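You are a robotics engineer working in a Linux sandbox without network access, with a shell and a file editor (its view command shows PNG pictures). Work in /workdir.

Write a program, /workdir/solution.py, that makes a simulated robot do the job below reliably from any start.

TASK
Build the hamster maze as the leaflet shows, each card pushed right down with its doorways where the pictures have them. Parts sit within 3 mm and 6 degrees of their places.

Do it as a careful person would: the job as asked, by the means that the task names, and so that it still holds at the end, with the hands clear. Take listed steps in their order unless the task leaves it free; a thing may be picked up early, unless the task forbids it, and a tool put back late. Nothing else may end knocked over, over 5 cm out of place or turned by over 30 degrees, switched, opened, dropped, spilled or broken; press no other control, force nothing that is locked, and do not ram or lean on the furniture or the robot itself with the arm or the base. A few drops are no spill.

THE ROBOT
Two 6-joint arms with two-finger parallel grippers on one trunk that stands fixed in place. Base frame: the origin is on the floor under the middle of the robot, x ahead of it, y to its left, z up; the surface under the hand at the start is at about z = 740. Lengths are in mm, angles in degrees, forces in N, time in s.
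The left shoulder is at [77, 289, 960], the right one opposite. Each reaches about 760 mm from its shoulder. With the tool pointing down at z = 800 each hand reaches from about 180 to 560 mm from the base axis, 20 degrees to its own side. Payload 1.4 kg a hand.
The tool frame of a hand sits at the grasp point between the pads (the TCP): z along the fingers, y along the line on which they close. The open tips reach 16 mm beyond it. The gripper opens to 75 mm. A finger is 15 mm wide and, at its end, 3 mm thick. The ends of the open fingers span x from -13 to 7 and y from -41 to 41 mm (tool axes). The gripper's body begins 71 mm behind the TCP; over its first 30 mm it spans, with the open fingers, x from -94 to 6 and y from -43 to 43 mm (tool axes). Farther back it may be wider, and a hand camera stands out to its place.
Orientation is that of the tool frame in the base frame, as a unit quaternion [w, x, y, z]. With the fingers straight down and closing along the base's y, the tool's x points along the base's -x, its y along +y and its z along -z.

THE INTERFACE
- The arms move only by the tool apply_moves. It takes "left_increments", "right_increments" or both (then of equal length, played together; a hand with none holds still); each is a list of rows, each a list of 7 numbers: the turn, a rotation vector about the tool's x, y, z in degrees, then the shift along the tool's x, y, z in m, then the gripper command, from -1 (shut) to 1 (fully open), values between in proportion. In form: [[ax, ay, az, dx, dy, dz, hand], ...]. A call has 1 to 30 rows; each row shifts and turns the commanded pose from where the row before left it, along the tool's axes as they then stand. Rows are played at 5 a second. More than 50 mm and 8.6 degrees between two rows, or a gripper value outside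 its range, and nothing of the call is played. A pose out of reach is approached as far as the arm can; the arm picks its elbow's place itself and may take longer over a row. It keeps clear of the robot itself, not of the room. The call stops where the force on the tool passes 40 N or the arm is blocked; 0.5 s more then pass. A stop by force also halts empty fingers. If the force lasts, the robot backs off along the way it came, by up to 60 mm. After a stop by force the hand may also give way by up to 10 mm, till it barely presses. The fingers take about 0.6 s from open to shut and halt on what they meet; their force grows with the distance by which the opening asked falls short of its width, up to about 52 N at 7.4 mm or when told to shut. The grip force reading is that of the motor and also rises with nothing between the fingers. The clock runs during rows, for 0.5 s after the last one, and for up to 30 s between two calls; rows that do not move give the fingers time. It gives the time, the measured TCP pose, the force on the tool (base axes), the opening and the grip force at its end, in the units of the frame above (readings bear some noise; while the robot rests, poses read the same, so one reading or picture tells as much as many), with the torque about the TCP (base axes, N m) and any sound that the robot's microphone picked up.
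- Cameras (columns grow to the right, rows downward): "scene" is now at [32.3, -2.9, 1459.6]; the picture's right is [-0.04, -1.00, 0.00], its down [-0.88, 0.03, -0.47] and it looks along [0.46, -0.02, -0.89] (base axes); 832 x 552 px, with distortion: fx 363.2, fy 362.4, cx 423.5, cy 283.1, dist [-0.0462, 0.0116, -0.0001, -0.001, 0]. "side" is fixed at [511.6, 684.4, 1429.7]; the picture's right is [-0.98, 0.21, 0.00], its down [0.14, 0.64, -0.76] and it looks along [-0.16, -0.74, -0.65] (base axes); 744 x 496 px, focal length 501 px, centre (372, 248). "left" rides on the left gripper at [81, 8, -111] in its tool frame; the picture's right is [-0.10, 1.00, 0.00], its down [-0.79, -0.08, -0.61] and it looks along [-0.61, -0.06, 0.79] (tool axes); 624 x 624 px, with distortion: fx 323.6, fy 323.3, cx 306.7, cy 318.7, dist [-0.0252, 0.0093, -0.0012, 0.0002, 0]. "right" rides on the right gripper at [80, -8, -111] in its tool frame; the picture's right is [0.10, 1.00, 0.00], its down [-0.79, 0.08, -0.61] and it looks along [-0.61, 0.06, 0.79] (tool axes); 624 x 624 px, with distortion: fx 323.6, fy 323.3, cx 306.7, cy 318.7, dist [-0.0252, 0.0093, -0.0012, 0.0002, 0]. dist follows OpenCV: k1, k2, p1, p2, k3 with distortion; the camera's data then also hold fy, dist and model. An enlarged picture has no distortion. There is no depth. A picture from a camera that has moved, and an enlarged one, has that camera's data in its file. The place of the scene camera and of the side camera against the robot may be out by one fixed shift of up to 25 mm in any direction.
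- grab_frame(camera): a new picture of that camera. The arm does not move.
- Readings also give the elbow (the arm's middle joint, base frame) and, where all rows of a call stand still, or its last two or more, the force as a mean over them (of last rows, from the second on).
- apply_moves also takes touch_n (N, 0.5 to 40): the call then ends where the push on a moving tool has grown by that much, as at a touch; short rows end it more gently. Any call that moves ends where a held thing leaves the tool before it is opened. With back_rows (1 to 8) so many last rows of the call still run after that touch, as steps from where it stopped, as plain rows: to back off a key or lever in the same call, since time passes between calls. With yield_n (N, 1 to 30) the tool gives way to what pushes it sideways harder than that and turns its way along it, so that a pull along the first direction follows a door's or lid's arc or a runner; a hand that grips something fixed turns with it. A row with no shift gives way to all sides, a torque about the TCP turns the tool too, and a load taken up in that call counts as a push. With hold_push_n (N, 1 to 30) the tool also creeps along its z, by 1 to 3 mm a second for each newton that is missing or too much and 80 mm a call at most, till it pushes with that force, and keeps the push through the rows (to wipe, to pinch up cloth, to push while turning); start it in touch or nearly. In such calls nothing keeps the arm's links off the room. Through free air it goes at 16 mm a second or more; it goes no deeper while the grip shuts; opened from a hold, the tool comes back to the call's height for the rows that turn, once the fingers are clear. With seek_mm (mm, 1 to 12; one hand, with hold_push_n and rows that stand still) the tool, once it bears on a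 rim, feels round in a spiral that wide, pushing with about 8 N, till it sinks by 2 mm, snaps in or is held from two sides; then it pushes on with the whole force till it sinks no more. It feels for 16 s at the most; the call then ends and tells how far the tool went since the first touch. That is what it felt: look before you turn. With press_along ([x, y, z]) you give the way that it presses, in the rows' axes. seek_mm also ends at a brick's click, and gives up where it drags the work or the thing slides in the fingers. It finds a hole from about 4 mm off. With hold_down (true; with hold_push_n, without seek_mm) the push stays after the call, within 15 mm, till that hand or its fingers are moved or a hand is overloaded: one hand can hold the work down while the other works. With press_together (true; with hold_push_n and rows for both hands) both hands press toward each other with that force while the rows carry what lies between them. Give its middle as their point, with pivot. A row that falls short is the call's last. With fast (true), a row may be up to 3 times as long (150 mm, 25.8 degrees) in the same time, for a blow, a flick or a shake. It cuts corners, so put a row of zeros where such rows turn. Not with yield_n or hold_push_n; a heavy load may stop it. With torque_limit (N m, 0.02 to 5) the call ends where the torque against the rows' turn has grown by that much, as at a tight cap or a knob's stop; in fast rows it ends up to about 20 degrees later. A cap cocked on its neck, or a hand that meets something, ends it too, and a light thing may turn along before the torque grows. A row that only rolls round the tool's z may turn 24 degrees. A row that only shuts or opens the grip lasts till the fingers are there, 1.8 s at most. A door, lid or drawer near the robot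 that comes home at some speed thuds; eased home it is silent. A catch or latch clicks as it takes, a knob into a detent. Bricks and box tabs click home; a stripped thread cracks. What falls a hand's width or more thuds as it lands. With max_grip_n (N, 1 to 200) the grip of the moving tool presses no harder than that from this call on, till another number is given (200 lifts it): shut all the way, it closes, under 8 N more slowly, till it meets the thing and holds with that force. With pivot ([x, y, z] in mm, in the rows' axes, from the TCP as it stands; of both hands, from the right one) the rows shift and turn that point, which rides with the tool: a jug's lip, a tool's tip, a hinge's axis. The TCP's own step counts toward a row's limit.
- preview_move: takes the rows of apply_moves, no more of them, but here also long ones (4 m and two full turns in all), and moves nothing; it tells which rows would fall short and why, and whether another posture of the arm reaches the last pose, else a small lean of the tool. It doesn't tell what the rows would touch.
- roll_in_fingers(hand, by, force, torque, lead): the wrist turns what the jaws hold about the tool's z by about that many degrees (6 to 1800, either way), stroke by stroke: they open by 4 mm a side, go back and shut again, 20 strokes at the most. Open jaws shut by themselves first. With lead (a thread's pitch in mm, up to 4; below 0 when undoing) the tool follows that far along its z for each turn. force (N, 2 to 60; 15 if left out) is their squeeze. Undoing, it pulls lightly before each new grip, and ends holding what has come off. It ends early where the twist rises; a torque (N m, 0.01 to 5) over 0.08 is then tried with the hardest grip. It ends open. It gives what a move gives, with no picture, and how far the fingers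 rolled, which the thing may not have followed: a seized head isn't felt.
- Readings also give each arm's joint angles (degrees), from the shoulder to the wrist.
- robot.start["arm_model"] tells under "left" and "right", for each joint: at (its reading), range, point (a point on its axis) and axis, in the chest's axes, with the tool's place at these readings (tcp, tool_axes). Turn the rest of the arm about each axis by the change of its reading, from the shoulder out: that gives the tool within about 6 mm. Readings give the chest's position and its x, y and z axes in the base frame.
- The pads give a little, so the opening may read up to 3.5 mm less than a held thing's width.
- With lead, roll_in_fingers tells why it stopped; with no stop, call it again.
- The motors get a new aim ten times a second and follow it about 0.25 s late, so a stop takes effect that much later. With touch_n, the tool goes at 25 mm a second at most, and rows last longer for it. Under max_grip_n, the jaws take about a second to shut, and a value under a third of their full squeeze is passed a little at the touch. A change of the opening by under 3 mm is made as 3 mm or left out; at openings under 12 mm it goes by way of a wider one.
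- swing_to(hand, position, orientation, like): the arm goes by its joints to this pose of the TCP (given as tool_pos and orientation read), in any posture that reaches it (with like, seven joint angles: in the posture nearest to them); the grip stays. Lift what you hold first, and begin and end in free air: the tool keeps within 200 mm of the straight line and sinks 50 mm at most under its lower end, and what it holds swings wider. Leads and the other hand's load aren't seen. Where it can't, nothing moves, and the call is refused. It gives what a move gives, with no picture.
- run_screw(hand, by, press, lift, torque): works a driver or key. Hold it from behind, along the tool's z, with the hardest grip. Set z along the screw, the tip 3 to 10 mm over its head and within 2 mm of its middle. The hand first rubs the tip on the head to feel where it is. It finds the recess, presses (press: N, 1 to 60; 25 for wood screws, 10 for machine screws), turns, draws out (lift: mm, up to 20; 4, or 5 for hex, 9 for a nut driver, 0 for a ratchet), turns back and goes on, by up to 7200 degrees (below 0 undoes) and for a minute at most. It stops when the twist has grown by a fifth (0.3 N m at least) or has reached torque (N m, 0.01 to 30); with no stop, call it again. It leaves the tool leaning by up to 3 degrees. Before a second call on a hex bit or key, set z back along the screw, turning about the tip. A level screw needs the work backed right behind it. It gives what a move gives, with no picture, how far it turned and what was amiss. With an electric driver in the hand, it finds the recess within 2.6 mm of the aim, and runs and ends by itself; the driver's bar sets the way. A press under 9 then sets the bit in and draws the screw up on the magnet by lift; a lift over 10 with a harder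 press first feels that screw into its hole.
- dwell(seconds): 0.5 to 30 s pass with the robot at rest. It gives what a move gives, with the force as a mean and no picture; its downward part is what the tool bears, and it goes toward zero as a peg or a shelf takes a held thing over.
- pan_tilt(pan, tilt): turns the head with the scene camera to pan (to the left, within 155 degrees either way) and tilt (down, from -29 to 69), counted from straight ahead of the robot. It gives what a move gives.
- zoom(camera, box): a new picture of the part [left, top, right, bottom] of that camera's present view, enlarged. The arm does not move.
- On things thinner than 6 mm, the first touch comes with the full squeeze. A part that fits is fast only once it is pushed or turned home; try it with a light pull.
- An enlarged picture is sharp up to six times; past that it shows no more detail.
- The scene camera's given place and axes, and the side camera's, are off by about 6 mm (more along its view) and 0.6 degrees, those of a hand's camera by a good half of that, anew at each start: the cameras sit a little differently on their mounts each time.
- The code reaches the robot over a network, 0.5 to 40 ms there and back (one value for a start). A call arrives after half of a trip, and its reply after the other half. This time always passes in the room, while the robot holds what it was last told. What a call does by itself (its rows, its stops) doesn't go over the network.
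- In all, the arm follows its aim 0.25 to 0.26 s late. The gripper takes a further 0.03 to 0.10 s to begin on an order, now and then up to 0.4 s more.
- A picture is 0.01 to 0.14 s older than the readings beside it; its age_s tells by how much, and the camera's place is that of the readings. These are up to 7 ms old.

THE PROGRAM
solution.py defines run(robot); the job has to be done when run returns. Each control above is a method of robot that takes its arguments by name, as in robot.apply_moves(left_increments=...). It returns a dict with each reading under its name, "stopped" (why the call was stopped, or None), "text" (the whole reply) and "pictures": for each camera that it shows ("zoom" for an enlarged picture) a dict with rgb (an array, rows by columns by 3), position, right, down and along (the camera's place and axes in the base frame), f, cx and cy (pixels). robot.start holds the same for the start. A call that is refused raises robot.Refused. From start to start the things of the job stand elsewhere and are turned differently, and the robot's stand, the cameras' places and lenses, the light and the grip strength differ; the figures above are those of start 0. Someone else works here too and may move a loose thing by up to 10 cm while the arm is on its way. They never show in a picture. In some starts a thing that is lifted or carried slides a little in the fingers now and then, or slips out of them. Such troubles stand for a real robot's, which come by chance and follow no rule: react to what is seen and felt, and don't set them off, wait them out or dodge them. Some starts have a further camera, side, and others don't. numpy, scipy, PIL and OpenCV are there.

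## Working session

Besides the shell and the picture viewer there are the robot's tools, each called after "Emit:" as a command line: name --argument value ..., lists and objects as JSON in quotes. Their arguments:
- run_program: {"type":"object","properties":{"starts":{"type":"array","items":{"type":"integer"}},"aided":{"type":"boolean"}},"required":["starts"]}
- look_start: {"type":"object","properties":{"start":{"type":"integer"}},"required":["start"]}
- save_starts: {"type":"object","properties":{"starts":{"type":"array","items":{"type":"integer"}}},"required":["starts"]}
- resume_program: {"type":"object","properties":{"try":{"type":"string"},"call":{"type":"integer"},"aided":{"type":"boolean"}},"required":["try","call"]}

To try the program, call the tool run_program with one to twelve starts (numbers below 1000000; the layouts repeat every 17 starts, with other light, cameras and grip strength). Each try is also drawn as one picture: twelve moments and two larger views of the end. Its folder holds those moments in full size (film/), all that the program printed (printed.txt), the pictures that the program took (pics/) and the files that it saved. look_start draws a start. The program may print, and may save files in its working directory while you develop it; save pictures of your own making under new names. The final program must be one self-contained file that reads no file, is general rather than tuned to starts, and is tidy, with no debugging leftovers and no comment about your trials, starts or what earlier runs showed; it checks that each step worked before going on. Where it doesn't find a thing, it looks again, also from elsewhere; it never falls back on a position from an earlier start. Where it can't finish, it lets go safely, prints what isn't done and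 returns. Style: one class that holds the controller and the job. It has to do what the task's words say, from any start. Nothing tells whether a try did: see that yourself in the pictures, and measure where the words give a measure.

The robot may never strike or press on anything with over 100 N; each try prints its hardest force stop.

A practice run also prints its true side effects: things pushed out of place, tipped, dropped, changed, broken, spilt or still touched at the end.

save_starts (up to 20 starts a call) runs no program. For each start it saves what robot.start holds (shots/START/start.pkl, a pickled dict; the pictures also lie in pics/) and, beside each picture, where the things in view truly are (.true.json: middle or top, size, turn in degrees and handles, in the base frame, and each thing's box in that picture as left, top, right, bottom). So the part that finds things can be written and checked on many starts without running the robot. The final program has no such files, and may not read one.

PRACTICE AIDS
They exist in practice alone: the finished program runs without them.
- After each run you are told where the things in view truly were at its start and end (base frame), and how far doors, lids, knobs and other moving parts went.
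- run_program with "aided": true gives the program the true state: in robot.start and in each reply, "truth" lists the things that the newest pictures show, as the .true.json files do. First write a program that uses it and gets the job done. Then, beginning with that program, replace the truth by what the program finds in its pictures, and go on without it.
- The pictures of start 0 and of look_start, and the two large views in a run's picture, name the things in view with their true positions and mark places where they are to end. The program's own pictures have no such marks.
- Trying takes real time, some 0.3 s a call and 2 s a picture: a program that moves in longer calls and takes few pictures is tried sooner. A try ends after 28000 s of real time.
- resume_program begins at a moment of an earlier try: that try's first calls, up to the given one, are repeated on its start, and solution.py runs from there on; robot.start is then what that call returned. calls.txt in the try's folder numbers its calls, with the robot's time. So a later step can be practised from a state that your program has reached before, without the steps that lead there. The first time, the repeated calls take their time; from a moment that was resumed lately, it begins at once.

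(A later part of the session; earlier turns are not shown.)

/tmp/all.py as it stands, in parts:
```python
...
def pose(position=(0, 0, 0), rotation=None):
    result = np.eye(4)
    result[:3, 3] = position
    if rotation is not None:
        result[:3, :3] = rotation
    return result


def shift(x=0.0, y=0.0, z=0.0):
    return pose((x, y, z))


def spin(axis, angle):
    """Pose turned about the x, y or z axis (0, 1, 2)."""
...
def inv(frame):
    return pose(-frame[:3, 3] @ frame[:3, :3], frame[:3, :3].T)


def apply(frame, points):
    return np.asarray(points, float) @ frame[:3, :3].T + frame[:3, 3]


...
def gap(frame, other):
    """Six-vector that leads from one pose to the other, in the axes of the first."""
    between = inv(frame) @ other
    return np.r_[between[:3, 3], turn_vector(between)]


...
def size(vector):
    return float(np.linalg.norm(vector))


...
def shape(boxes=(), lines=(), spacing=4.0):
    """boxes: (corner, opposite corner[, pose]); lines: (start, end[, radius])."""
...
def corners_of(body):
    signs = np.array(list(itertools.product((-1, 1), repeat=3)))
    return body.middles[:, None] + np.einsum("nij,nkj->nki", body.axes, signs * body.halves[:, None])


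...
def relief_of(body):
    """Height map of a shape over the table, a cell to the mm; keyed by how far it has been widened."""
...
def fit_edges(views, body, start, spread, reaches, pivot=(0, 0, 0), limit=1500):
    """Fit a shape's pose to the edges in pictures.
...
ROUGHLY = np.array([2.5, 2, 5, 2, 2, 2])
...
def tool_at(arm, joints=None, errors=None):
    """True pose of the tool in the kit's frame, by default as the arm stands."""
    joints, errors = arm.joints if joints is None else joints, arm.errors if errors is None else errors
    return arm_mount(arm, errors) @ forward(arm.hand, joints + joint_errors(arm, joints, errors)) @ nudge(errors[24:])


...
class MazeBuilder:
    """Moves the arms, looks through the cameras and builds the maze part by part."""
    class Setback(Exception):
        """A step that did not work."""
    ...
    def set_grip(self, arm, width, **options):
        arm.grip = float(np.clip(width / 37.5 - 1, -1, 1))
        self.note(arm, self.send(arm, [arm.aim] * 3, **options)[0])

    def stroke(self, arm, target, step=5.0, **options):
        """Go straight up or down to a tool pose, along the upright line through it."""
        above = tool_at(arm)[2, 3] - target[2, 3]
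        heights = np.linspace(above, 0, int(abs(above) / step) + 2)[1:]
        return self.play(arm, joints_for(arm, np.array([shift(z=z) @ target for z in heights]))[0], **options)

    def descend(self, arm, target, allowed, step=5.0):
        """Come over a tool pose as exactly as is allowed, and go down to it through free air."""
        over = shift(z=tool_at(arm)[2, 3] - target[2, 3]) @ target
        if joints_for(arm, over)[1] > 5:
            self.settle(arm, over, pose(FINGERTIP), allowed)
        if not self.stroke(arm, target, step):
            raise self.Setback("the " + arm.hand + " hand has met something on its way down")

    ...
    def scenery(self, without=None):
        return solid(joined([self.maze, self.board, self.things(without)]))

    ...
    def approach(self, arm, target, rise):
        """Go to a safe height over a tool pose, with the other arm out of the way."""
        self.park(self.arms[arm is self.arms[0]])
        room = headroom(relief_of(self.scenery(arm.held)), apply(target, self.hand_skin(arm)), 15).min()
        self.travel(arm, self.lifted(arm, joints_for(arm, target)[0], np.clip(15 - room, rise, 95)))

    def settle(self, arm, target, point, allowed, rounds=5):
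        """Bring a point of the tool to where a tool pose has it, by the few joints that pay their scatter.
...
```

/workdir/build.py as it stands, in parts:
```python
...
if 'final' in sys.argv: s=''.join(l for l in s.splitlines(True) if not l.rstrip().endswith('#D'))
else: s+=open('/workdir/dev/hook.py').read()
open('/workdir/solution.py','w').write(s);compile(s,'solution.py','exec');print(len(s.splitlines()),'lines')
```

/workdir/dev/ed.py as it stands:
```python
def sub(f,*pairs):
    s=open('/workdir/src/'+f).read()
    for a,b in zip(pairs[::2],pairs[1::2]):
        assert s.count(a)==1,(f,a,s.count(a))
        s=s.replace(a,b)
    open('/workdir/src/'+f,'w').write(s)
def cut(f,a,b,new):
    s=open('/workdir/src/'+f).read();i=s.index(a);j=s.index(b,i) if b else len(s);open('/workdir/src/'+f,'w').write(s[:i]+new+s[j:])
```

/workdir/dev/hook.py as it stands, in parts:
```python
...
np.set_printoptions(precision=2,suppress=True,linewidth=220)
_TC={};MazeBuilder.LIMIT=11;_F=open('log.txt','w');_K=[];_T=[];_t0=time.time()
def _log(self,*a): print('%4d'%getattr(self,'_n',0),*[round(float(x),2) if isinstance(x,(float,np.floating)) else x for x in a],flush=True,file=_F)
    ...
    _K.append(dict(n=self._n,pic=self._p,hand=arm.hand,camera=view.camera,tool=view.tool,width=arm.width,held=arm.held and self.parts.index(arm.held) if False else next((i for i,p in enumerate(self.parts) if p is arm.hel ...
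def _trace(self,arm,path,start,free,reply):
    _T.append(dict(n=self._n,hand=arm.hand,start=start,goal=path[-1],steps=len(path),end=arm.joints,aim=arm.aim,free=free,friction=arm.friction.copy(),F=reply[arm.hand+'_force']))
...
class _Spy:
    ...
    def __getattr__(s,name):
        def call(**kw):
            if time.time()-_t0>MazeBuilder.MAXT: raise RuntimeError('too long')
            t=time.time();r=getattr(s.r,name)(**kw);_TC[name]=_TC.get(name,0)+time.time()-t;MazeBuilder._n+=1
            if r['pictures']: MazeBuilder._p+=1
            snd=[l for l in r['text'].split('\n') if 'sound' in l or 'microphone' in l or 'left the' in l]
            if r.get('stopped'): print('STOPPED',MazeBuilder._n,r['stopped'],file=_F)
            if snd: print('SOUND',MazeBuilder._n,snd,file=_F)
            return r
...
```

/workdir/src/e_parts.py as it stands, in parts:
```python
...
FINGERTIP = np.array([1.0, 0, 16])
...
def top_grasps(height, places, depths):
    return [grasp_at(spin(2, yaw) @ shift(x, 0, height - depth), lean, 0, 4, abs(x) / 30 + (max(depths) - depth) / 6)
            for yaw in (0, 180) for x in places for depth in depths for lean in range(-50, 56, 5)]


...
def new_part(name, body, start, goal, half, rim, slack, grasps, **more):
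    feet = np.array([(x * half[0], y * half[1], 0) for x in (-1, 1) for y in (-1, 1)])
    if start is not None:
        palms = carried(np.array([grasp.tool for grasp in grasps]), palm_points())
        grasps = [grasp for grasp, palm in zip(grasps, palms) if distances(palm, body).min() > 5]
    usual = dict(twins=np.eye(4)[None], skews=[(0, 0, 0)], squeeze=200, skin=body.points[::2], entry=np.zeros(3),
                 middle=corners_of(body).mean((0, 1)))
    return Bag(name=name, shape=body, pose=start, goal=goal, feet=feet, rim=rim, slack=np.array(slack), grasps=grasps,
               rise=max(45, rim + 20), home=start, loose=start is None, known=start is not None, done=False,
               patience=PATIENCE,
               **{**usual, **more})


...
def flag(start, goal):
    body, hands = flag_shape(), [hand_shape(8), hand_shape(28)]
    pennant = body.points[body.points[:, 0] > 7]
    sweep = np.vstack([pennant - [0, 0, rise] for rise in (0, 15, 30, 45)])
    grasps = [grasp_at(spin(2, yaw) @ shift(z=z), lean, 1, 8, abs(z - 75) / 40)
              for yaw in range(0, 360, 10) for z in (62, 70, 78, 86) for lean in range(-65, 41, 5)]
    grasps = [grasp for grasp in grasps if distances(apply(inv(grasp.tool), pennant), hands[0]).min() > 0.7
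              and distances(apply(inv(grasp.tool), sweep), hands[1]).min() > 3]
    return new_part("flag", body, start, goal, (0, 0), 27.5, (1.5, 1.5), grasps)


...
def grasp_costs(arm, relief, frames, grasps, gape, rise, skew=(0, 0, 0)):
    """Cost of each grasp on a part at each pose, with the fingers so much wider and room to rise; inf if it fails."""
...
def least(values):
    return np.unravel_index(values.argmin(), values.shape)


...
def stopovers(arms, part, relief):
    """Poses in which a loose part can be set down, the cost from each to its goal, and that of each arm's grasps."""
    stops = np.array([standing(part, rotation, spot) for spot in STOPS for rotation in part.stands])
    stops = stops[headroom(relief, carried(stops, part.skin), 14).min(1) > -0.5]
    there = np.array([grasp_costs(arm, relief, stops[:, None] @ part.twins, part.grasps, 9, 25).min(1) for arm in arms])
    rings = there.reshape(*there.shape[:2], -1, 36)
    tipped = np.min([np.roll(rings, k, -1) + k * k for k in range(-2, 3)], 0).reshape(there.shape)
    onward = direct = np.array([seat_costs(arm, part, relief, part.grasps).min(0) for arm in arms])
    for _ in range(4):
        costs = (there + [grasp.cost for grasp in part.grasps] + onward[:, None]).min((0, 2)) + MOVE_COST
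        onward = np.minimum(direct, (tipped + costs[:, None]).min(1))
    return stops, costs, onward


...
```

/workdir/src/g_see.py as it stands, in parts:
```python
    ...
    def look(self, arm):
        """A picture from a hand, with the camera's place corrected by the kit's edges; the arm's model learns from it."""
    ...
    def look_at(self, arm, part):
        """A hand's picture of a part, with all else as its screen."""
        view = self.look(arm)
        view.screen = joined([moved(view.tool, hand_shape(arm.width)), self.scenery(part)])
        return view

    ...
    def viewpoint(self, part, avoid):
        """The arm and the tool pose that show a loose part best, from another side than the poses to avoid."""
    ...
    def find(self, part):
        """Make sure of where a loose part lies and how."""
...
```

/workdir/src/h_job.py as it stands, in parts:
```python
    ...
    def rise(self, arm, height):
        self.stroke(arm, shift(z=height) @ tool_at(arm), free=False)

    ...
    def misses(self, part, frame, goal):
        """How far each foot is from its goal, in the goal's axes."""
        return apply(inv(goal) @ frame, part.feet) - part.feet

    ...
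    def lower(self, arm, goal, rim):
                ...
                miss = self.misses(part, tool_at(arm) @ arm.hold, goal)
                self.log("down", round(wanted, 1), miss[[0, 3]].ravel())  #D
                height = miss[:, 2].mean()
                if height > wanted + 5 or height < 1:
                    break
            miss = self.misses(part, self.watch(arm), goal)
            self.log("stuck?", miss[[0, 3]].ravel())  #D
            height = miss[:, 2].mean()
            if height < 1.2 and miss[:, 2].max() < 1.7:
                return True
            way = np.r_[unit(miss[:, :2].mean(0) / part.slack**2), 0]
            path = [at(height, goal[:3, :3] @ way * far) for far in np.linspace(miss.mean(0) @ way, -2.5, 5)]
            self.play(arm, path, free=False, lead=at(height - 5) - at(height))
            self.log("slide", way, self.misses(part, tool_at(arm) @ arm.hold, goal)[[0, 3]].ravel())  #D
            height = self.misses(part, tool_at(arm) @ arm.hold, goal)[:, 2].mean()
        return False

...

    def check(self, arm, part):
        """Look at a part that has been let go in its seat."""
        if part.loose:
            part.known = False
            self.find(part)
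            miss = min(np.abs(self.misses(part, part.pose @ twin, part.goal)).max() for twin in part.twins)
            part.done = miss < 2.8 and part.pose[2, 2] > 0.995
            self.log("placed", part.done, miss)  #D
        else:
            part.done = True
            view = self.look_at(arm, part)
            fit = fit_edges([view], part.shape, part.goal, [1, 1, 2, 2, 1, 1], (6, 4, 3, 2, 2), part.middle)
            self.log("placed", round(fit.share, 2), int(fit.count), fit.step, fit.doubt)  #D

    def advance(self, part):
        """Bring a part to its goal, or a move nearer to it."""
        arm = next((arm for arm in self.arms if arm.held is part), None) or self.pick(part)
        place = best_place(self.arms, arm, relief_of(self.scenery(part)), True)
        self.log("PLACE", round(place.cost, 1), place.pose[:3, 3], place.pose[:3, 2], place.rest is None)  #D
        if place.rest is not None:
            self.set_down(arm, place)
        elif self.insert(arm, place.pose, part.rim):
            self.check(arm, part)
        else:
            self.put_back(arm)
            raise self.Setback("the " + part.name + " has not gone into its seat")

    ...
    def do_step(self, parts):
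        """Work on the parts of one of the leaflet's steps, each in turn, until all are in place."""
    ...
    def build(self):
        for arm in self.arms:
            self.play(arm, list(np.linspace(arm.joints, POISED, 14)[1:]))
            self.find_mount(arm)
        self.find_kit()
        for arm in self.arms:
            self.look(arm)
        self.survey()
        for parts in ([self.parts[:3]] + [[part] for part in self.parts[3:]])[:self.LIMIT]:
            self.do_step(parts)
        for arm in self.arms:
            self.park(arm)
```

```bash
cd /workdir; cat > /tmp/e.py <<'EOF'
exec(open('dev/ed.py').read())
sub('h_job.py',
'''        for _ in range(4):
            while True:
''','''        for attempt in range(4):
            while True:
''',
'''            if height < 1.2 and miss[:, 2].max() < 1.7:
                return True
''','''            if height < 1.2 and miss[:, 2].max() < 1.7 or height < min(rim - 5, 15 if attempt else 4):
                return True
''',
'''        for parts in ([self.parts[:3]] + [[part] for part in self.parts[3:]])[:self.LIMIT]:
            self.do_step(parts)
''','''        steps = [self.parts[:3]] + [[part] for part in self.parts[3:]]
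        steps = [steps[k] for k in self.STEPS]  #D
        for parts in steps:
            self.do_step(parts)
''')
cut('h_job.py','    def check(self','    def advance(','''    def press(self, part):
        """Push a card down in its seat with shut fingers, where it stands highest."""
        relief, (half, _, top) = relief_of(self.scenery(part)), 2 * part.shape.halves[0] * [0.5, 1, 1]
        spot = np.clip(30 * part.pose[2, 0], -0.6, 0.6) * half
        pushes = top_grasps(top, spot + np.linspace(-0.3, 0.3, 7) * half, (0,))
        costs = np.array([grasp_costs(arm, relief, part.pose, pushes, -3, 15) for arm in self.arms])
        a, k = least(costs + [abs(push.tool[0, 2]) * 4 + abs(apply(push.tool, FINGERTIP)[0] - spot) / 15 for push in pushes])
        if costs[a, k] == np.inf:
            raise self.Setback("no hand can push the " + part.name + " down")
        arm, tool = self.arms[a], part.pose @ pushes[k].tool
        self.set_grip(arm, 0, max_grip_n=15)
        self.approach(arm, tool, 25)
        self.look(arm)
        self.descend(arm, shift(z=8) @ tool, ROUGHLY)
        self.look(arm)
        self.settle(arm, shift(z=8) @ tool, pose(FINGERTIP), np.array([3, 0.5, 3, 2, 3, 3]))
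        self.stroke(arm, shift(z=part.goal[2, 3] - part.pose[2, 3] - 12) @ tool, 3, free=False)
        self.log("pressed", apply(inv(part.goal) @ tool_at(arm), FINGERTIP))  #D
        self.rise(arm, 40)

    def inspect(self, part):
        """Look across a card or the flag in its seat, and correct its pose; tells whether it is there."""
        arm, tool = self.viewpoint(part, [part.goal, part.goal @ spin(2, 180)])
        self.approach(arm, tool, 0)
        view = self.look_at(arm, part)
        fit = max((fit_edges([view], part.shape, shift(z=z) @ part.goal, part.seating, (6, 4, 3, 2, 2), part.middle)
                   for z in (0, 4, 9, 15)), key=lambda fit: fit.share)
        self.log("inspect", arm.hand, round(fit.share, 2), int(fit.count), gap(part.goal, fit.pose), fit.doubt)  #D
        part.pose = fit.pose
        return fit.share > 0.5

    def check(self, part):
        """Look at a part that has been let go in its seat, and push a card down that stands high."""
        if part.loose:
            part.known = False
            self.find(part)
            miss = min(np.abs(self.misses(part, part.pose @ twin, part.goal)).max() for twin in part.twins)
            part.done = miss < 2.8 and part.pose[2, 2] > 0.995
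            self.log("placed", part.done, miss)  #D
            return
        for presses in range(4):
            part.known = self.inspect(part)
            if not part.known:
                raise self.Setback("the " + part.name + " is not in its seat")
            high = self.misses(part, part.pose, part.goal)[:, 2].max()
            part.done = high < (2 if presses else 1)
            part.done = part.done and (presses or not self.PRESS)  #D
            if part.done or presses == 3 or part.name == "flag":
                self.log("placed", part.done, high)  #D
                return
            self.press(part)

''')
sub('h_job.py','self.check(arm, part)','self.check(part)')
sub('e_parts.py','''                 middle=corners_of(body).mean((0, 1)))''','''                 middle=corners_of(body).mean((0, 1)), core=body.points[::7], seating=[1, 0.4, 3, 0.6, 1.5, 0.2])''',
'''    return new_part("flag", body, start, goal, (0, 0), 27.5, (1.5, 1.5), grasps)''','''    return new_part("flag", body, start, goal, (0, 0), 27.5, (1.5, 1.5), grasps, seating=[2, 2, 3, 2, 2, 5])''')
EOF
python3 /tmp/e.py
python3 - <<'EOF'
s=open('/workdir/dev/hook.py').read()
s=s.replace("MazeBuilder.LIMIT=11;","MazeBuilder.STEPS=range(9);MazeBuilder.PRESS=False;_TR={};_NEW=[];")
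s=s.replace("def _trace(","""    for name,c,t in _NEW:
        held=arm.held and arm.held.name.split()[0 if 'hurdle' not in arm.held.name else 1] in name
        if held:
            P=view.tool@arm.hold;m=apply(P,arm.held.middle if arm.held.loose else [18,0,57.5] if arm.held.name=='flag' else arm.held.shape.middles[0])
            if size(c-m)<40: self.log('   TRUE held',name,c,'minus est',c-m,'yaw',t['yaw'],'tilt',t['tilt'],'foot',t['foot_top_z'][0]-757);continue
        old=[o for o in _TR.setdefault(name,[]) if size(o[0]-c)<0.5 and o[1]==(t['yaw'],t['tilt'])]
        if not old:
            if len(_TR[name])>('hurdle' in name): self.log('   TRUE',name,c,'yaw',t['yaw'],'tilt',t['tilt'],'foot',t['foot_top_z'][0]-757)
            _TR[name]=_TR[name][-2 if 'hurdle' in name else 99:]+[(c,(t['yaw'],t['tilt']))]
def _trace(""")
s=s.replace("            if r['pictures']: MazeBuilder._p+=1\n","""            if r['pictures']: MazeBuilder._p+=1
            if r['pictures'] and 'truth' in r:
                o=[t for t in s.start['truth'] if 'board' in t['name']][0]['centre'];_NEW[:]=[(t['name'],np.array(t['centre'])-[o[0],o[1],757],t) for t in r['truth'] if 'yaw' in t]
""")
open('/workdir/dev/hook.py','w').write(s)
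EOF
cat dev/hook.py | head -30 | cut -c1-200
echo "MazeBuilder.STEPS=range(1);MazeBuilder.MAXT=2400" > dev/lim3.py
echo "MazeBuilder.STEPS=range(1,9);MazeBuilder.PRESS=True;MazeBuilder.MAXT=2400" > dev/cards.py
python3 dev/mk.py dev/cards.py; grep -n "def viewpoint" -A18 src/g_see.py | head -5
```

```text
import pickle,time,traceback,os
np.set_printoptions(precision=2,suppress=True,linewidth=220)
_TC={};MazeBuilder.STEPS=range(9);MazeBuilder.PRESS=False;_TR={};_NEW=[];_F=open('log.txt','w');_K=[];_T=[];_t0=time.time()
def _log(self,*a): print('%4d'%getattr(self,'_n',0),*[round(float(x),2) if isinstance(x,(float,np.floating)) else x for x in a],flush=True,file=_F)
def _keep(self,arm,view):
    _K.append(dict(n=self._n,pic=self._p,hand=arm.hand,camera=view.camera,tool=view.tool,width=arm.width,held=arm.held and self.parts.index(arm.held) if False else next((i for i,p in enumerate(self.pa
    for name,c,t in _NEW:
        held=arm.held and arm.held.name.split()[0 if 'hurdle' not in arm.held.name else 1] in name
        if held:
            P=view.tool@arm.hold;m=apply(P,arm.held.middle if arm.held.loose else [18,0,57.5] if arm.held.name=='flag' else arm.held.shape.middles[0])
            if size(c-m)<40: self.log('   TRUE held',name,c,'minus est',c-m,'yaw',t['yaw'],'tilt',t['tilt'],'foot',t['foot_top_z'][0]-757);continue
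        old=[o for o in _TR.setdefault(name,[]) if size(o[0]-c)<0.5 and o[1]==(t['yaw'],t['tilt'])]
        if not old:
            if len(_TR[name])>('hurdle' in name): self.log('   TRUE',name,c,'yaw',t['yaw'],'tilt',t['tilt'],'foot',t['foot_top_z'][0]-757)
            _TR[name]=_TR[name][-2 if 'hurdle' in name else 99:]+[(c,(t['yaw'],t['tilt']))]
def _trace(self,arm,path,start,free,reply):
    _T.append(dict(n=self._n,hand=arm.hand,start=start,goal=path[-1],steps=len(path),end=arm.joints,aim=arm.aim,free=free,friction=arm.friction.copy(),F=reply[arm.hand+'_force']))
MazeBuilder.MAXSET=3;MazeBuilder.MAXT=1500;_S=[]
def _setback(self):
    _S.append(1)
    if len(_S)>=self.MAXSET: raise RuntimeError('too many setbacks')
MazeBuilder.setback=_setback;MazeBuilder.log=_log;MazeBuilder.keep=_keep;MazeBuilder.trace=_trace
class _Spy:
    def __init__(s,robot): s.r=robot;s.start=robot.start;s.Refused=robot.Refused;MazeBuilder._n=0;MazeBuilder._p=0
    def __getattr__(s,name):
        def call(**kw):
            if time.time()-_t0>MazeBuilder.MAXT: raise RuntimeError('too long')
            t=time.time();r=getattr(s.r,name)(**kw);_TC[name]=_TC.get(name,0)+time.time()-t;MazeBuilder._n+=1
            if r['pictures']: MazeBuilder._p+=1
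1732 lines
131:    def viewpoint(self, part, avoid):
132-        """The arm and the tool pose that show a loose part best, from another side than the poses to avoid."""
133-        point, scenery = apply(part.pose, part.middle), self.scenery(part)
134-        tools = np.array([pose(point) @ spin(2, yaw) @ spin(1, lean) @ DOWN @ shift(z=-far)
135-                          for yaw in range(0, 360, 20) for lean in (-45, -30, -15, 0, 15) for far in (80, 120)])
```

Emit:
run_program --starts '[1,6,2,9]' --aided true

```text
start 1: the program ran to its end; ended at 679 s after 463 calls; force stops 0; side effects: maze start is still touched; picture: runs/020_start1/film.png
truly, at the start (base frame, mm): striped hurdle middle [361.0, 447.0, 766.0], turned -127.0 degrees; striped hurdle middle [499.0, 442.0, 766.0], turned 37.0 degrees; purple treat cup middle [424.0, 406.0, 768.0], turned 125.0 degrees; blue maze card middle [388.0, 250.0, 785.0], turned 0.0 degrees; yellow maze card middle [388.0, 312.0, 785.0], turned 0.0 degrees; pink maze card middle [408.0, -172.0, 785.0], turned 0.0 degrees; white maze card middle [408.0, -224.0, 785.0], turned 0.0 degrees; orange maze card middle [408.0, -120.0, 785.0], turned 0.0 degrees; green start gate middle [448.0, -285.0, 795.0], turned -90.0 degrees; red goal gate middle [373.0, -285.0, 795.0], turned -90.0 degrees; black maze flag middle [473.0, 386.0, 814.0], turned -90.0 degrees; maze base middle [373.0, 60.0, 788.0], turned -90.0 degrees; hamster maze kit board middle [373.0, 60.0, 758.0], turned -90.0 degrees
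truly, at the end (base frame, mm): striped hurdle middle [361.0, 447.0, 766.0], turned -127.0 degrees; striped hurdle middle [499.0, 442.0, 766.0], turned 37.0 degrees; purple treat cup middle [424.0, 406.0, 768.0], turned 124.0 degrees; blue maze card middle [342.0, 60.0, 791.0], turned -90.0 degrees; yellow maze card middle [404.0, 60.0, 791.0], turned -91.0 degrees; pink maze card middle [374.0, 122.0, 791.0], turned 0.0 degrees; white maze card middle [373.0, 61.0, 791.0], turned 0.0 degrees; orange maze card middle [372.0, -2.0, 791.0], turned 0.0 degrees; green start gate middle [275.0, 155.0, 834.0], turned -91.0 degrees; red goal gate middle [373.0, -285.0, 795.0], turned -90.0 degrees; black maze flag middle [473.0, 387.0, 814.0], turned -90.0 degrees; maze base middle [373.0, 60.0, 788.0], turned -90.0 degrees; hamster maze kit board middle [373.0, 60.0, 758.0], turned -90.0 degrees; hamster maze leaflet middle [691.0, 70.0, 873.0], turned -99.0 degrees
ABORT too many setbacks
real 1020 cpu 89 {'apply_moves': 788, 'grab_frame': 99, 'pan_tilt': 2, 'dwell': 2, 'zoom': 4, 'swing_to': 1}

start 6: the program ran to its end; ended at 6 s after 3 calls; force stops 0; side effects: none; picture: runs/020_start6/film.png
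truly, at the start (base frame, mm): striped hurdle middle [455.0, 425.0, 766.0], turned -56.0 degrees; striped hurdle middle [492.0, 491.0, 766.0], turned 157.0 degrees; purple treat cup middle [300.0, 469.0, 755.0], turned 88.0 degrees; blue maze card middle [488.0, 300.0, 785.0], turned 0.0 degrees; yellow maze card middle [488.0, 362.0, 785.0], turned 0.0 degrees; pink maze card middle [508.0, -122.0, 785.0], turned 0.0 degrees; white maze card middle [508.0, -174.0, 785.0], turned 0.0 degrees; orange maze card middle [508.0, -70.0, 785.0], turned 0.0 degrees; green start gate middle [548.0, -235.0, 795.0], turned -90.0 degrees; red goal gate middle [473.0, -235.0, 795.0], turned -90.0 degrees; black maze flag middle [573.0, 437.0, 814.0], turned -90.0 degrees
truly, at the end (base frame, mm): striped hurdle middle [455.0, 425.0, 766.0], turned -56.0 degrees; striped hurdle middle [492.0, 491.0, 766.0], turned 157.0 degrees; purple treat cup middle [300.0, 469.0, 755.0], turned 88.0 degrees; blue maze card middle [488.0, 300.0, 785.0], turned 0.0 degrees; yellow maze card middle [488.0, 362.0, 785.0], turned 0.0 degrees; pink maze card middle [508.0, -122.0, 785.0], turned 0.0 degrees; white maze card middle [508.0, -174.0, 785.0], turned 0.0 degrees; orange maze card middle [508.0, -70.0, 785.0], turned 0.0 degrees; green start gate middle [548.0, -235.0, 795.0], turned -90.0 degrees; red goal gate middle [473.0, -235.0, 795.0], turned -90.0 degrees; black maze flag middle [573.0, 437.0, 814.0], turned -90.0 degrees; maze base middle [473.0, 110.0, 788.0], turned -90.0 degrees; hamster maze kit board middle [473.0, 110.0, 758.0], turned -90.0 degrees
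    self.find_mount(arm)
    ~~~~~~~~~~~~~~~^^^^^
  File "solution.py", line 1239, in find_mount
    views = [self.picture(arm.hand), make_view(start["pictures"][arm.hand])]
             ~~~~~~~~~~~~^^^^^^^^^^
  File "solution.py", line 1214, in picture
    return make_view(self.robot.grab_frame(camera=camera)["pictures"][camera])
                     ~~~~~~~~~~~~~~~~~~~~~^^^^^^^^^^^^^^^
  File "solution.py", line 1721, in call
    o=[t for t in s.start['truth'] if 'board' in t['name']][0]['centre'];_NEW[:]=[(t['name'],np.array(t['centre'])-[o[0],o[1],757],t) for t in r['truth'] if 'yaw' in t]
      ~~~~~~~~~~~~~~~~~~~~~~~~~~~~~~~~~~~~~~~~~~~~~~~~~~~~~^^^
IndexError: list index out of range

real 10 cpu 2 {'apply_moves': 5, 'grab_frame': 1}

start 2: the program ran to its end; ended at 772 s after 525 calls; force stops 0; side effects: none; picture: runs/020_start2/film.png
truly, at the start (base frame, mm): striped hurdle middle [315.0, 241.0, 762.0], turned 17.0 degrees; striped hurdle middle [541.0, 393.0, 766.0], turned -129.0 degrees; purple treat cup middle [481.0, 395.0, 768.0], turned 69.0 degrees; blue maze card middle [488.0, 200.0, 785.0], turned 0.0 degrees; yellow maze card middle [488.0, 262.0, 785.0], turned 0.0 degrees; pink maze card middle [508.0, -222.0, 785.0], turned 0.0 degrees; white maze card middle [508.0, -274.0, 785.0], turned 0.0 degrees; orange maze card middle [508.0, -170.0, 785.0], turned 0.0 degrees; green start gate middle [548.0, -335.0, 795.0], turned -90.0 degrees; red goal gate middle [473.0, -335.0, 795.0], turned -90.0 degrees; black maze flag middle [573.0, 337.0, 814.0], turned -90.0 degrees; maze base middle [473.0, 10.0, 788.0], turned -90.0 degrees; hamster maze kit board middle [473.0, 10.0, 758.0], turned -90.0 degrees
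truly, at the end (base frame, mm): striped hurdle middle [313.0, 241.0, 760.0], turned 12.0 degrees; striped hurdle middle [541.0, 393.0, 766.0], turned -129.0 degrees; purple treat cup middle [481.0, 395.0, 768.0], turned 69.0 degrees; blue maze card middle [442.0, 12.0, 796.0], turned -89.0 degrees; yellow maze card middle [504.0, 13.0, 796.0], turned -89.0 degrees; pink maze card middle [514.0, -221.0, 785.0], turned 0.0 degrees; white maze card middle [508.0, -274.0, 785.0], turned 0.0 degrees; orange maze card middle [508.0, -170.0, 785.0], turned 0.0 degrees; green start gate middle [549.0, -335.0, 795.0], turned -90.0 degrees; red goal gate middle [474.0, -335.0, 795.0], turned -90.0 degrees; black maze flag middle [573.0, 337.0, 814.0], turned -90.0 degrees; maze base middle [473.0, 14.0, 793.0], turned -89.0 degrees; hamster maze kit board middle [473.0, 10.0, 758.0], turned -90.0 degrees; hamster maze leaflet middle [759.0, 111.0, 873.0], turned -87.0 degrees
ABORT too many setbacks
real 1924 cpu 185 {'apply_moves': 1556, 'grab_frame': 130, 'pan_tilt': 1, 'dwell': 2, 'zoom': 1}

start 9: the program ran to its end; ended at 6 s after 3 calls; force stops 0; side effects: none; picture: runs/020_start9/film.png
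truly, at the start (base frame, mm): striped hurdle middle [461.0, 237.0, 766.0], turned 175.0 degrees; striped hurdle middle [646.0, 127.0, 766.0], turned 180.0 degrees; purple treat cup middle [495.0, 374.0, 751.0], turned 180.0 degrees; blue maze card middle [538.0, 150.0, 785.0], turned 0.0 degrees; yellow maze card middle [538.0, 212.0, 785.0], turned 0.0 degrees; pink maze card middle [558.0, -272.0, 785.0], turned 0.0 degrees; white maze card middle [558.0, -324.0, 785.0], turned 0.0 degrees; orange maze card middle [558.0, -220.0, 785.0], turned 0.0 degrees; green start gate middle [598.0, -385.0, 795.0], turned -90.0 degrees; red goal gate middle [523.0, -385.0, 795.0], turned -90.0 degrees; black maze flag middle [623.0, 287.0, 814.0], turned -90.0 degrees
truly, at the end (base frame, mm): striped hurdle middle [461.0, 237.0, 766.0], turned 175.0 degrees; striped hurdle middle [646.0, 127.0, 766.0], turned 180.0 degrees; purple treat cup middle [495.0, 374.0, 751.0], turned 180.0 degrees; blue maze card middle [538.0, 150.0, 785.0], turned 0.0 degrees; yellow maze card middle [538.0, 212.0, 785.0], turned 0.0 degrees; pink maze card middle [558.0, -272.0, 785.0], turned 0.0 degrees; white maze card middle [558.0, -324.0, 785.0], turned 0.0 degrees; orange maze card middle [558.0, -220.0, 785.0], turned 0.0 degrees; green start gate middle [598.0, -385.0, 795.0], turned -90.0 degrees; red goal gate middle [523.0, -385.0, 795.0], turned -90.0 degrees; black maze flag middle [623.0, 287.0, 814.0], turned -90.0 degrees
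    self.find_mount(arm)
    ~~~~~~~~~~~~~~~^^^^^
  File "solution.py", line 1239, in find_mount
    views = [self.picture(arm.hand), make_view(start["pictures"][arm.hand])]
             ~~~~~~~~~~~~^^^^^^^^^^
  File "solution.py", line 1214, in picture
    return make_view(self.robot.grab_frame(camera=camera)["pictures"][camera])
                     ~~~~~~~~~~~~~~~~~~~~~^^^^^^^^^^^^^^^
  File "solution.py", line 1721, in call
    o=[t for t in s.start['truth'] if 'board' in t['name']][0]['centre'];_NEW[:]=[(t['name'],np.array(t['centre'])-[o[0],o[1],757],t) for t in r['truth'] if 'yaw' in t]
      ~~~~~~~~~~~~~~~~~~~~~~~~~~~~~~~~~~~~~~~~~~~~~~~~~~~~~^^^
IndexError: list index out of range

real 8 cpu 2 {'apply_moves': 3, 'grab_frame': 2}
```

```bash
cd /workdir; sed -i "s/o=\[t for t in s.start\['truth'\] if 'board' in t\['name'\]\]\[0\]\['centre'\];/o=np.array([t for t in s.start['truth'] if 'blue' in t['name']][0]['centre'])-[15,190,0];/" dev/hook.py; ./S 1 130 | grep -v "standing\|hover\|held 0\|held 1" | awk '{print}' | head -150
```

```text
 18 PICK blue card left 1.4 width 4 gape 22 (0, 0, 0) [0.17 0. -0.98] [13.21 190. 49.93]
 31 at grasp [0.06 0.05 0.59 0. 0.09 -0.02]
 32 width 3.3
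 33 TRUE black maze flag [100. 327. 57.] yaw -90.0 tilt 0 foot 0.0
 35 TRUE held blue maze card [13. 190. 59.] minus est [-0.68 -0.23 0.4] yaw 0.0 tilt 1 foot 29.0
 35 PLACE 0.9 [-31. 0. 6.] [0. 0. 1.] True
 37 TRUE held blue maze card [-33. 1. 110.] minus est [0.21 -0.38 -0.03] yaw -89.0 tilt 0 foot 81.0
 42 TRUE held blue maze card [-32. -1. 97.] minus est [-0.2 -0.76 -0.73] yaw -90.0 tilt 0 foot 69.0
 43 down 44 [0.31 0.04 44.95 0.32 -0.39 44.96]
 44 down 33.0 [-0.12 -0.48 33.59 -0.12 -0.52 33.25]
 45 down 21.4 [-0.39 -0.23 20.89 -0.39 -0.12 20.59]
 46 down 8.7 [-0.58 -0.38 8.19 -0.58 -0.26 8.16]
 47 down -3.8 [0.86 -0.16 0.27 0.86 -0.18 1.28]
 48 TRUE held blue maze card [-31. -1. 35.] minus est [0.19 -0.01 0.07] yaw -90.0 tilt 1 foot 6.0
 48 stuck? [1.16 0.09 0.2 1.15 -0.07 1.67]
 48 ATTEMPTS blue card 1
 53 TRUE blue maze card [-31. -1. 34.] yaw -90.0 tilt 0 foot 6.0
 53 inspect left 0.94 208 [0.98 0.1 -0.82 -0.1 0.06 -0.01] [0.12 0.13 0.37 0.29 0.2 0.1]
 59 pressed [-2.86 -1.34 55.25]
 62 inspect left 0.94 209 [1.01 0.08 -0.82 -0.06 0.01 -0.02] [0.11 0.14 0.36 0.29 0.19 0.09]
 62 placed 1 -0.8
 62 PICK yellow card left 1.7 width 4 gape 22 (0, 0, 0) [0.26 0. -0.97] [11.82 252. 49.71]
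 77 at grasp [2.91 -0.53 1.23 0.28 0.03 0.36]
 78 width 3.3
 81 TRUE held yellow maze card [14. 251. 63.] minus est [0.77 0.38 1.] yaw 0.0 tilt 0 foot 34.0
 81 PLACE 1.1 [31. 0. 6.] [0. 0. 1.] True
 84 TRUE held yellow maze card [32. -2. 112.] minus est [0.23 -1.3 0.12] yaw -90.0 tilt 0 foot 83.0
 86 TRUE held yellow maze card [32. -3. 97.] minus est [0.44 -0.93 -0.47] yaw -90.0 tilt 0 foot 69.0
 92 TRUE held yellow maze card [30. -1. 93.] minus est [-0.21 0.04 -0.23] yaw -90.0 tilt 0 foot 65.0
 98 TRUE held yellow maze card [29. 2. 95.] minus est [0.21 -0.32 0.28] yaw -90.0 tilt 1 foot 67.0
 100 down 44 [0.59 0.12 44.74 0.6 -0.78 45.55]
 101 down 33.1 [-0.22 0.35 35.17 -0.21 -0.22 35.1]
 102 down 23.1 [-0.25 -0.01 24.2 -0.25 0.33 23.98]
 103 down 12.1 [0.3 -0.17 13.08 0.3 0.18 13.5]
 104 down 1.3 [0.28 -0.18 1.96 0.27 0.14 2.95]
 105 down -6 [-0.12 -0.68 0.28 -0.13 -0.47 0.99]
 106 TRUE held yellow maze card [31. -1. 35.] minus est [0.32 -0.68 0.32] yaw -90.0 tilt 0 foot 6.0
 106 stuck? [0.37 -0.16 0.42 0.37 0.01 0.94]
 106 ATTEMPTS yellow card 1
 111 TRUE yellow maze card [31. -1. 34.] yaw -90.0 tilt 0 foot 6.0
 111 inspect left 0.88 221 [0.54 -0.05 -0.14 -0.21 0. 0.03] [0.11 0.17 0.22 0.2 0.13 0.12]
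 118 pressed [1.65 -0.53 54.49]
 121 inspect left 0.92 232 [0.63 -0.03 -0.21 -0.28 -0.01 0.04] [0.11 0.18 0.23 0.2 0.14 0.12]
 121 placed 1 -0.19
 121 PICK pink card right 4.7 width 4 gape 22 (0, 0, 0) [0.34 0. -0.94] [-25.53 -232. 51.38]
 134 at grasp [1.16 0.31 0.48 0.1 -0.06 -0.05]
 135 width 3.3
 136 TRUE pink maze card [35. -232. 28.] yaw 0.0 tilt 1 foot 0.0
 138 TRUE held pink maze card [35. -232. 63.] minus est [0.42 -0.36 -0.36] yaw 0.0 tilt 1 foot 35.0
 138 PLACE 2.2 [0. 62. 6.] [0. 0. 1.] True
 141 TRUE held pink maze card [2. 61. 114.] minus est [0.3 -0.66 0.37] yaw 0.0 tilt 0 foot 86.0
 143 TRUE held pink maze card [0. 63. 99.] minus est [0.92 0.08 -0.02] yaw 0.0 tilt 0 foot 71.0
 149 TRUE held pink maze card [1. 62. 93.] minus est [-0.03 -0.12 0.26] yaw 0.0 tilt 0 foot 65.0
 151 TRUE held pink maze card [1. 61. 93.] minus est [0.61 0.2 0.38] yaw 0.0 tilt 0 foot 65.0
 157 down 44 [0.04 0.1 50.47 0. 1.37 51.73]
 158 TRUE held pink maze card [-1. 64. 86.] minus est [-0.02 0.38 0.02] yaw 1.0 tilt 1 foot 57.0
 158 stuck? [-0.7 0.8 51.15 -0.75 2.5 52.81]
 159 slide [-0.87 0.49 0.] [-1.64 1.29 50.98 -1.71 3.41 52.31]
 160 down 39.6 [-1.81 1.12 47.94 -1.86 2.91 49.24]
 161 TRUE purple treat cup [51. 346. 11.] yaw 124.0 tilt 0 foot 0.0
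 161 TRUE held pink maze card [0. 63. 85.] minus est [0.79 -0.22 1.83] yaw 1.0 tilt 2 foot 53.0
 161 stuck? [-0.44 0.28 48.14 -0.5 2.14 50.22]
 162 slide [-0.84 0.54 0.] [-0.64 0.43 47.31 -0.71 2.47 49.15]
 163 down 36.2 [-0.72 0.76 47.96 -0.78 2.59 49.78]
 164 TRUE blue maze card [-31. -1. 34.] yaw -90.0 tilt 1 foot 6.0
 164 TRUE yellow maze card [31. 0. 34.] yaw -90.0 tilt 0 foot 6.0
 164 TRUE held pink maze card [0. 63. 85.] minus est [0.61 -0.18 1.92] yaw 1.0 tilt 2 foot 53.0
 164 stuck? [-0.25 0.2 48.03 -0.31 2.17 50.13]
 165 slide [-0.69 0.73 0.] [0.06 0.15 47.88 -0. 1.98 49.95]
 166 down 36.9 [-0.15 0.04 47.84 -0.22 1.92 49.95]
 167 TRUE held pink maze card [0. 63. 85.] minus est [0.59 -0.17 2.13] yaw 1.0 tilt 2 foot 53.0
 167 stuck? [-0.22 0.23 47.79 -0.29 2.2 49.96]
 168 slide [-0.65 0.76 0.] [-0.1 0.29 47.75 -0.16 2.18 49.81]
 171 TRUE blue maze card [-31. -1. 34.] yaw -90.0 tilt 0 foot 6.0
 171 TRUE held pink maze card [1. 62. 100.] minus est [0.53 -0.09 1.] yaw 0.0 tilt 2 foot 69.0
 172 down 44 [1.82 2.08 54.88 1.82 1.92 56.75]
 173 TRUE blue maze card [-31. -1. 34.] yaw -90.0 tilt 1 foot 6.0
 173 TRUE held pink maze card [3. 64. 91.] minus est [1.09 0.58 1.43] yaw 0.0 tilt 2 foot 60.0
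 173 stuck? [2.2 1.93 54.61 2.2 1.73 56.53]
 174 slide [0.98 0.2 0.] [2.34 2.03 54.69 2.33 2.17 56.2]
 175 down 43.4 [1.71 2.78 54.38 1.68 3.28 56.51]
 176 TRUE blue maze card [-31. 0. 34.] yaw -90.0 tilt 1 foot 6.0
 176 TRUE held pink maze card [3. 64. 91.] minus est [1.08 -0.32 1.34] yaw 0.0 tilt 3 foot 60.0
 176 stuck? [2.33 2.41 54.35 2.3 2.88 56.98]
 177 slide [0.96 0.27 0.] [1.81 2.3 54.47 1.79 2.57 56.69]
 178 down 43.6 [1.85 2.9 54.28 1.84 2.6 56.12]
 179 TRUE blue maze card [-31. 0. 34.] yaw -90.0 tilt 0 foot 6.0
 179 TRUE held pink maze card [2. 65. 91.] minus est [1.35 0.34 1.41] yaw 0.0 tilt 2 foot 60.0
 179 stuck? [0.94 3.08 54.64 0.94 2.76 56.55]
 180 slide [0.79 0.61 0.] [1.07 2.79 54.92 1.06 2.63 56.96]
 181 down 43.9 [1.6 2.64 54.6 1.56 3.42 56.71]
 182 TRUE held pink maze card [2. 65. 91.] minus est [1.24 -0.09 1.44] yaw 0.0 tilt 2 foot 60.0
 182 stuck? [1.07 2.86 54.61 1.04 3.65 56.52]
 183 slide [0.79 0.61 0.] [0.38 3.15 54.56 0.37 3.22 56.35]
 187 TRUE held pink maze card [2. 66. 103.] minus est [1.67 1.25 0.86] yaw 0.0 tilt 2 foot 73.0
 189 TRUE held pink maze card [1. 64. 96.] minus est [0.97 0.69 1.56] yaw 0.0 tilt 1 foot 66.0
 194 TRUE held pink maze card [2. 62. 94.] minus est [1.72 0.38 2.16] yaw 0.0 tilt 1 foot 64.0
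 195 down 44 [-0.69 -0.05 46.9 -0.71 0.61 47.84]
 196 down 35.4 [-1.11 0.58 39.79 -1.1 0.49 39.9]
 197 down 27.8 [-1.03 0.39 32.11 -1.03 0.43 32.25]
 198 down 20.2 [-1.01 0.51 25.02 -1.02 0.97 25.17]
 199 down 13.1 [-1.1 0.4 17.54 -1.11 0.87 17.32]
 200 down 5.4 [-1.04 0.2 9.8 -1.05 0.48 9.72]
 201 down -2.2 [-0.88 0.21 2.68 -0.89 0.49 2.62]
 202 down -6 [-0.71 0.21 -0.24 -0.72 0.5 0.]
 203 TRUE blue maze card [-30. 1. 34.] yaw -90.0 tilt 0 foot 6.0
 203 TRUE yellow maze card [32. 0. 34.] yaw -90.0 tilt 0 foot 6.0
 203 TRUE held pink maze card [1. 62. 36.] minus est [1.8 -0.07 2.25] yaw 0.0 tilt 2 foot 6.0
 203 stuck? [-0.84 0.25 -0.14 -0.84 0.19 -0.36]
 203 ATTEMPTS pink card 3
 210 TRUE pink maze card [1. 63. 34.] yaw 0.0 tilt 0 foot 6.0
 210 inspect left 0.9 148 [0.5 0.08 0.18 -0.07 -0.3 -0.02] [0.23 0.18 0.48 0.29 0.36 0.16]
 224 pressed [10.3 0.1 54.9]
 227 inspect left 0.94 138 [0.48 0.07 -0.09 0.05 -0.28 -0.02] [0.23 0.18 0.52 0.34 0.36 0.16]
 227 placed 1 0.35
 227 PICK white card right 2.1 width 4 gape 22 (0, 0, 0) [0.34 0. -0.94] [30.47 -284. 51.38]
 235 at grasp [-0.31 0.41 -0.01 -0.26 0.06 -0.19]
 236 width 3.3
 239 TRUE held white maze card [34. -284. 59.] minus est [-0.63 -0.21 -0.06] yaw 0.0 tilt 0 foot 31.0
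 239 PLACE 1.4 [0. 0. 6.] [0. 0. 1.] True
 242 TRUE held white maze card [-1. 0. 112.] minus est [0.29 0.81 0.39] yaw 0.0 tilt 1 foot 84.0
 244 TRUE held white maze card [1. 2. 99.] minus est [0.59 0.46 0.42] yaw 0.0 tilt 1 foot 70.0
 250 TRUE held white maze card [-1. 0. 91.] minus est [0.86 -0.22 0.71] yaw 0.0 tilt 1 foot 62.0
 256 TRUE held white maze card [0. 0. 96.] minus est [-0.09 -0.18 -0.07] yaw -1.0 tilt 1 foot 68.0
 257 down 44 [0.65 -0.56 43.24 0.64 0.1 43.73]
 258 down 31.5 [-0.92 0.72 33.61 -0.9 -0.33 33.26]
 259 down 21.4 [-0.65 0.13 23.95 -0.65 -0.03 23.51]
 260 down 11.7 [-0.46 -0.17 12.14 -0.47 -0. 11.71]
 261 down -0.1 [0.13 0.16 0.72 0.13 0.29 0.49]
 262 TRUE blue maze card [-31. 1. 34.] yaw -90.0 tilt 0 foot 6.0
 262 TRUE yellow maze card [31. 0. 34.] yaw -90.0 tilt 0 foot 6.0
 262 TRUE held white maze card [1. 1. 35.] minus est [0.74 0.87 -0.4] yaw 0.0 tilt 0 foot 7.0
 262 stuck? [0.18 0.06 1.66 0.17 0.45 1.15]
 262 ATTEMPTS white card 1
 270 TRUE white maze card [1. 1. 34.] yaw 0.0 tilt 0 foot 6.0
 270 inspect left 0.92 154 [0.24 0.23 -0.09 0.26 0.03 0.01] [0.19 0.2 0.53 0.25 0.39 0.16]
 278 pressed [-0.34 -1.82 54.52]
 281 inspect left 0.89 149 [0.2 0.15 -0.12 0.17 0.04 0.01] [0.19 0.2 0.5 0.25 0.36 0.15]
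 281 placed 1 -0.05
 281 PICK orange card right 1.7 width 4 gape 22 (0, 0, 0) [0.26 0. -0.97] [31.82 -180. 51.71]
 301 at grasp [0.55 0.26 0.88 0.22 0.23 -0.07]
 302 width 3.0
 305 TRUE held orange maze card [33. -180. 63.] minus est [-0.1 -0.3 -0.12] yaw -1.0 tilt 1 foot 35.0
 305 PLACE 1.1 [0. -62. 6.] [0. 0. 1.] True
 307 TRUE held orange maze card [0. -60. 111.] minus est [1.26 0.25 0.31] yaw -1.0 tilt 0 foot 83.0
 312 TRUE held orange maze card [2. -62. 101.] minus est [0.81 0.18 0.87] yaw -1.0 tilt 0 foot 72.0
 318 TRUE held orange maze card [0. -60. 93.] minus est [0.47 0.7 0.81] yaw 0.0 tilt 0 foot 65.0
 321 TRUE held orange maze card [0. -60. 93.] minus est [0.32 0.74 0.66] yaw 0.0 tilt 0 foot 65.0
 324 down 44 [-1.92 0.93 43.7 -1.95 1.68 42.41]
 325 down 31.1 [0.27 0.85 31.4 0.29 -0.24 31.99]
```

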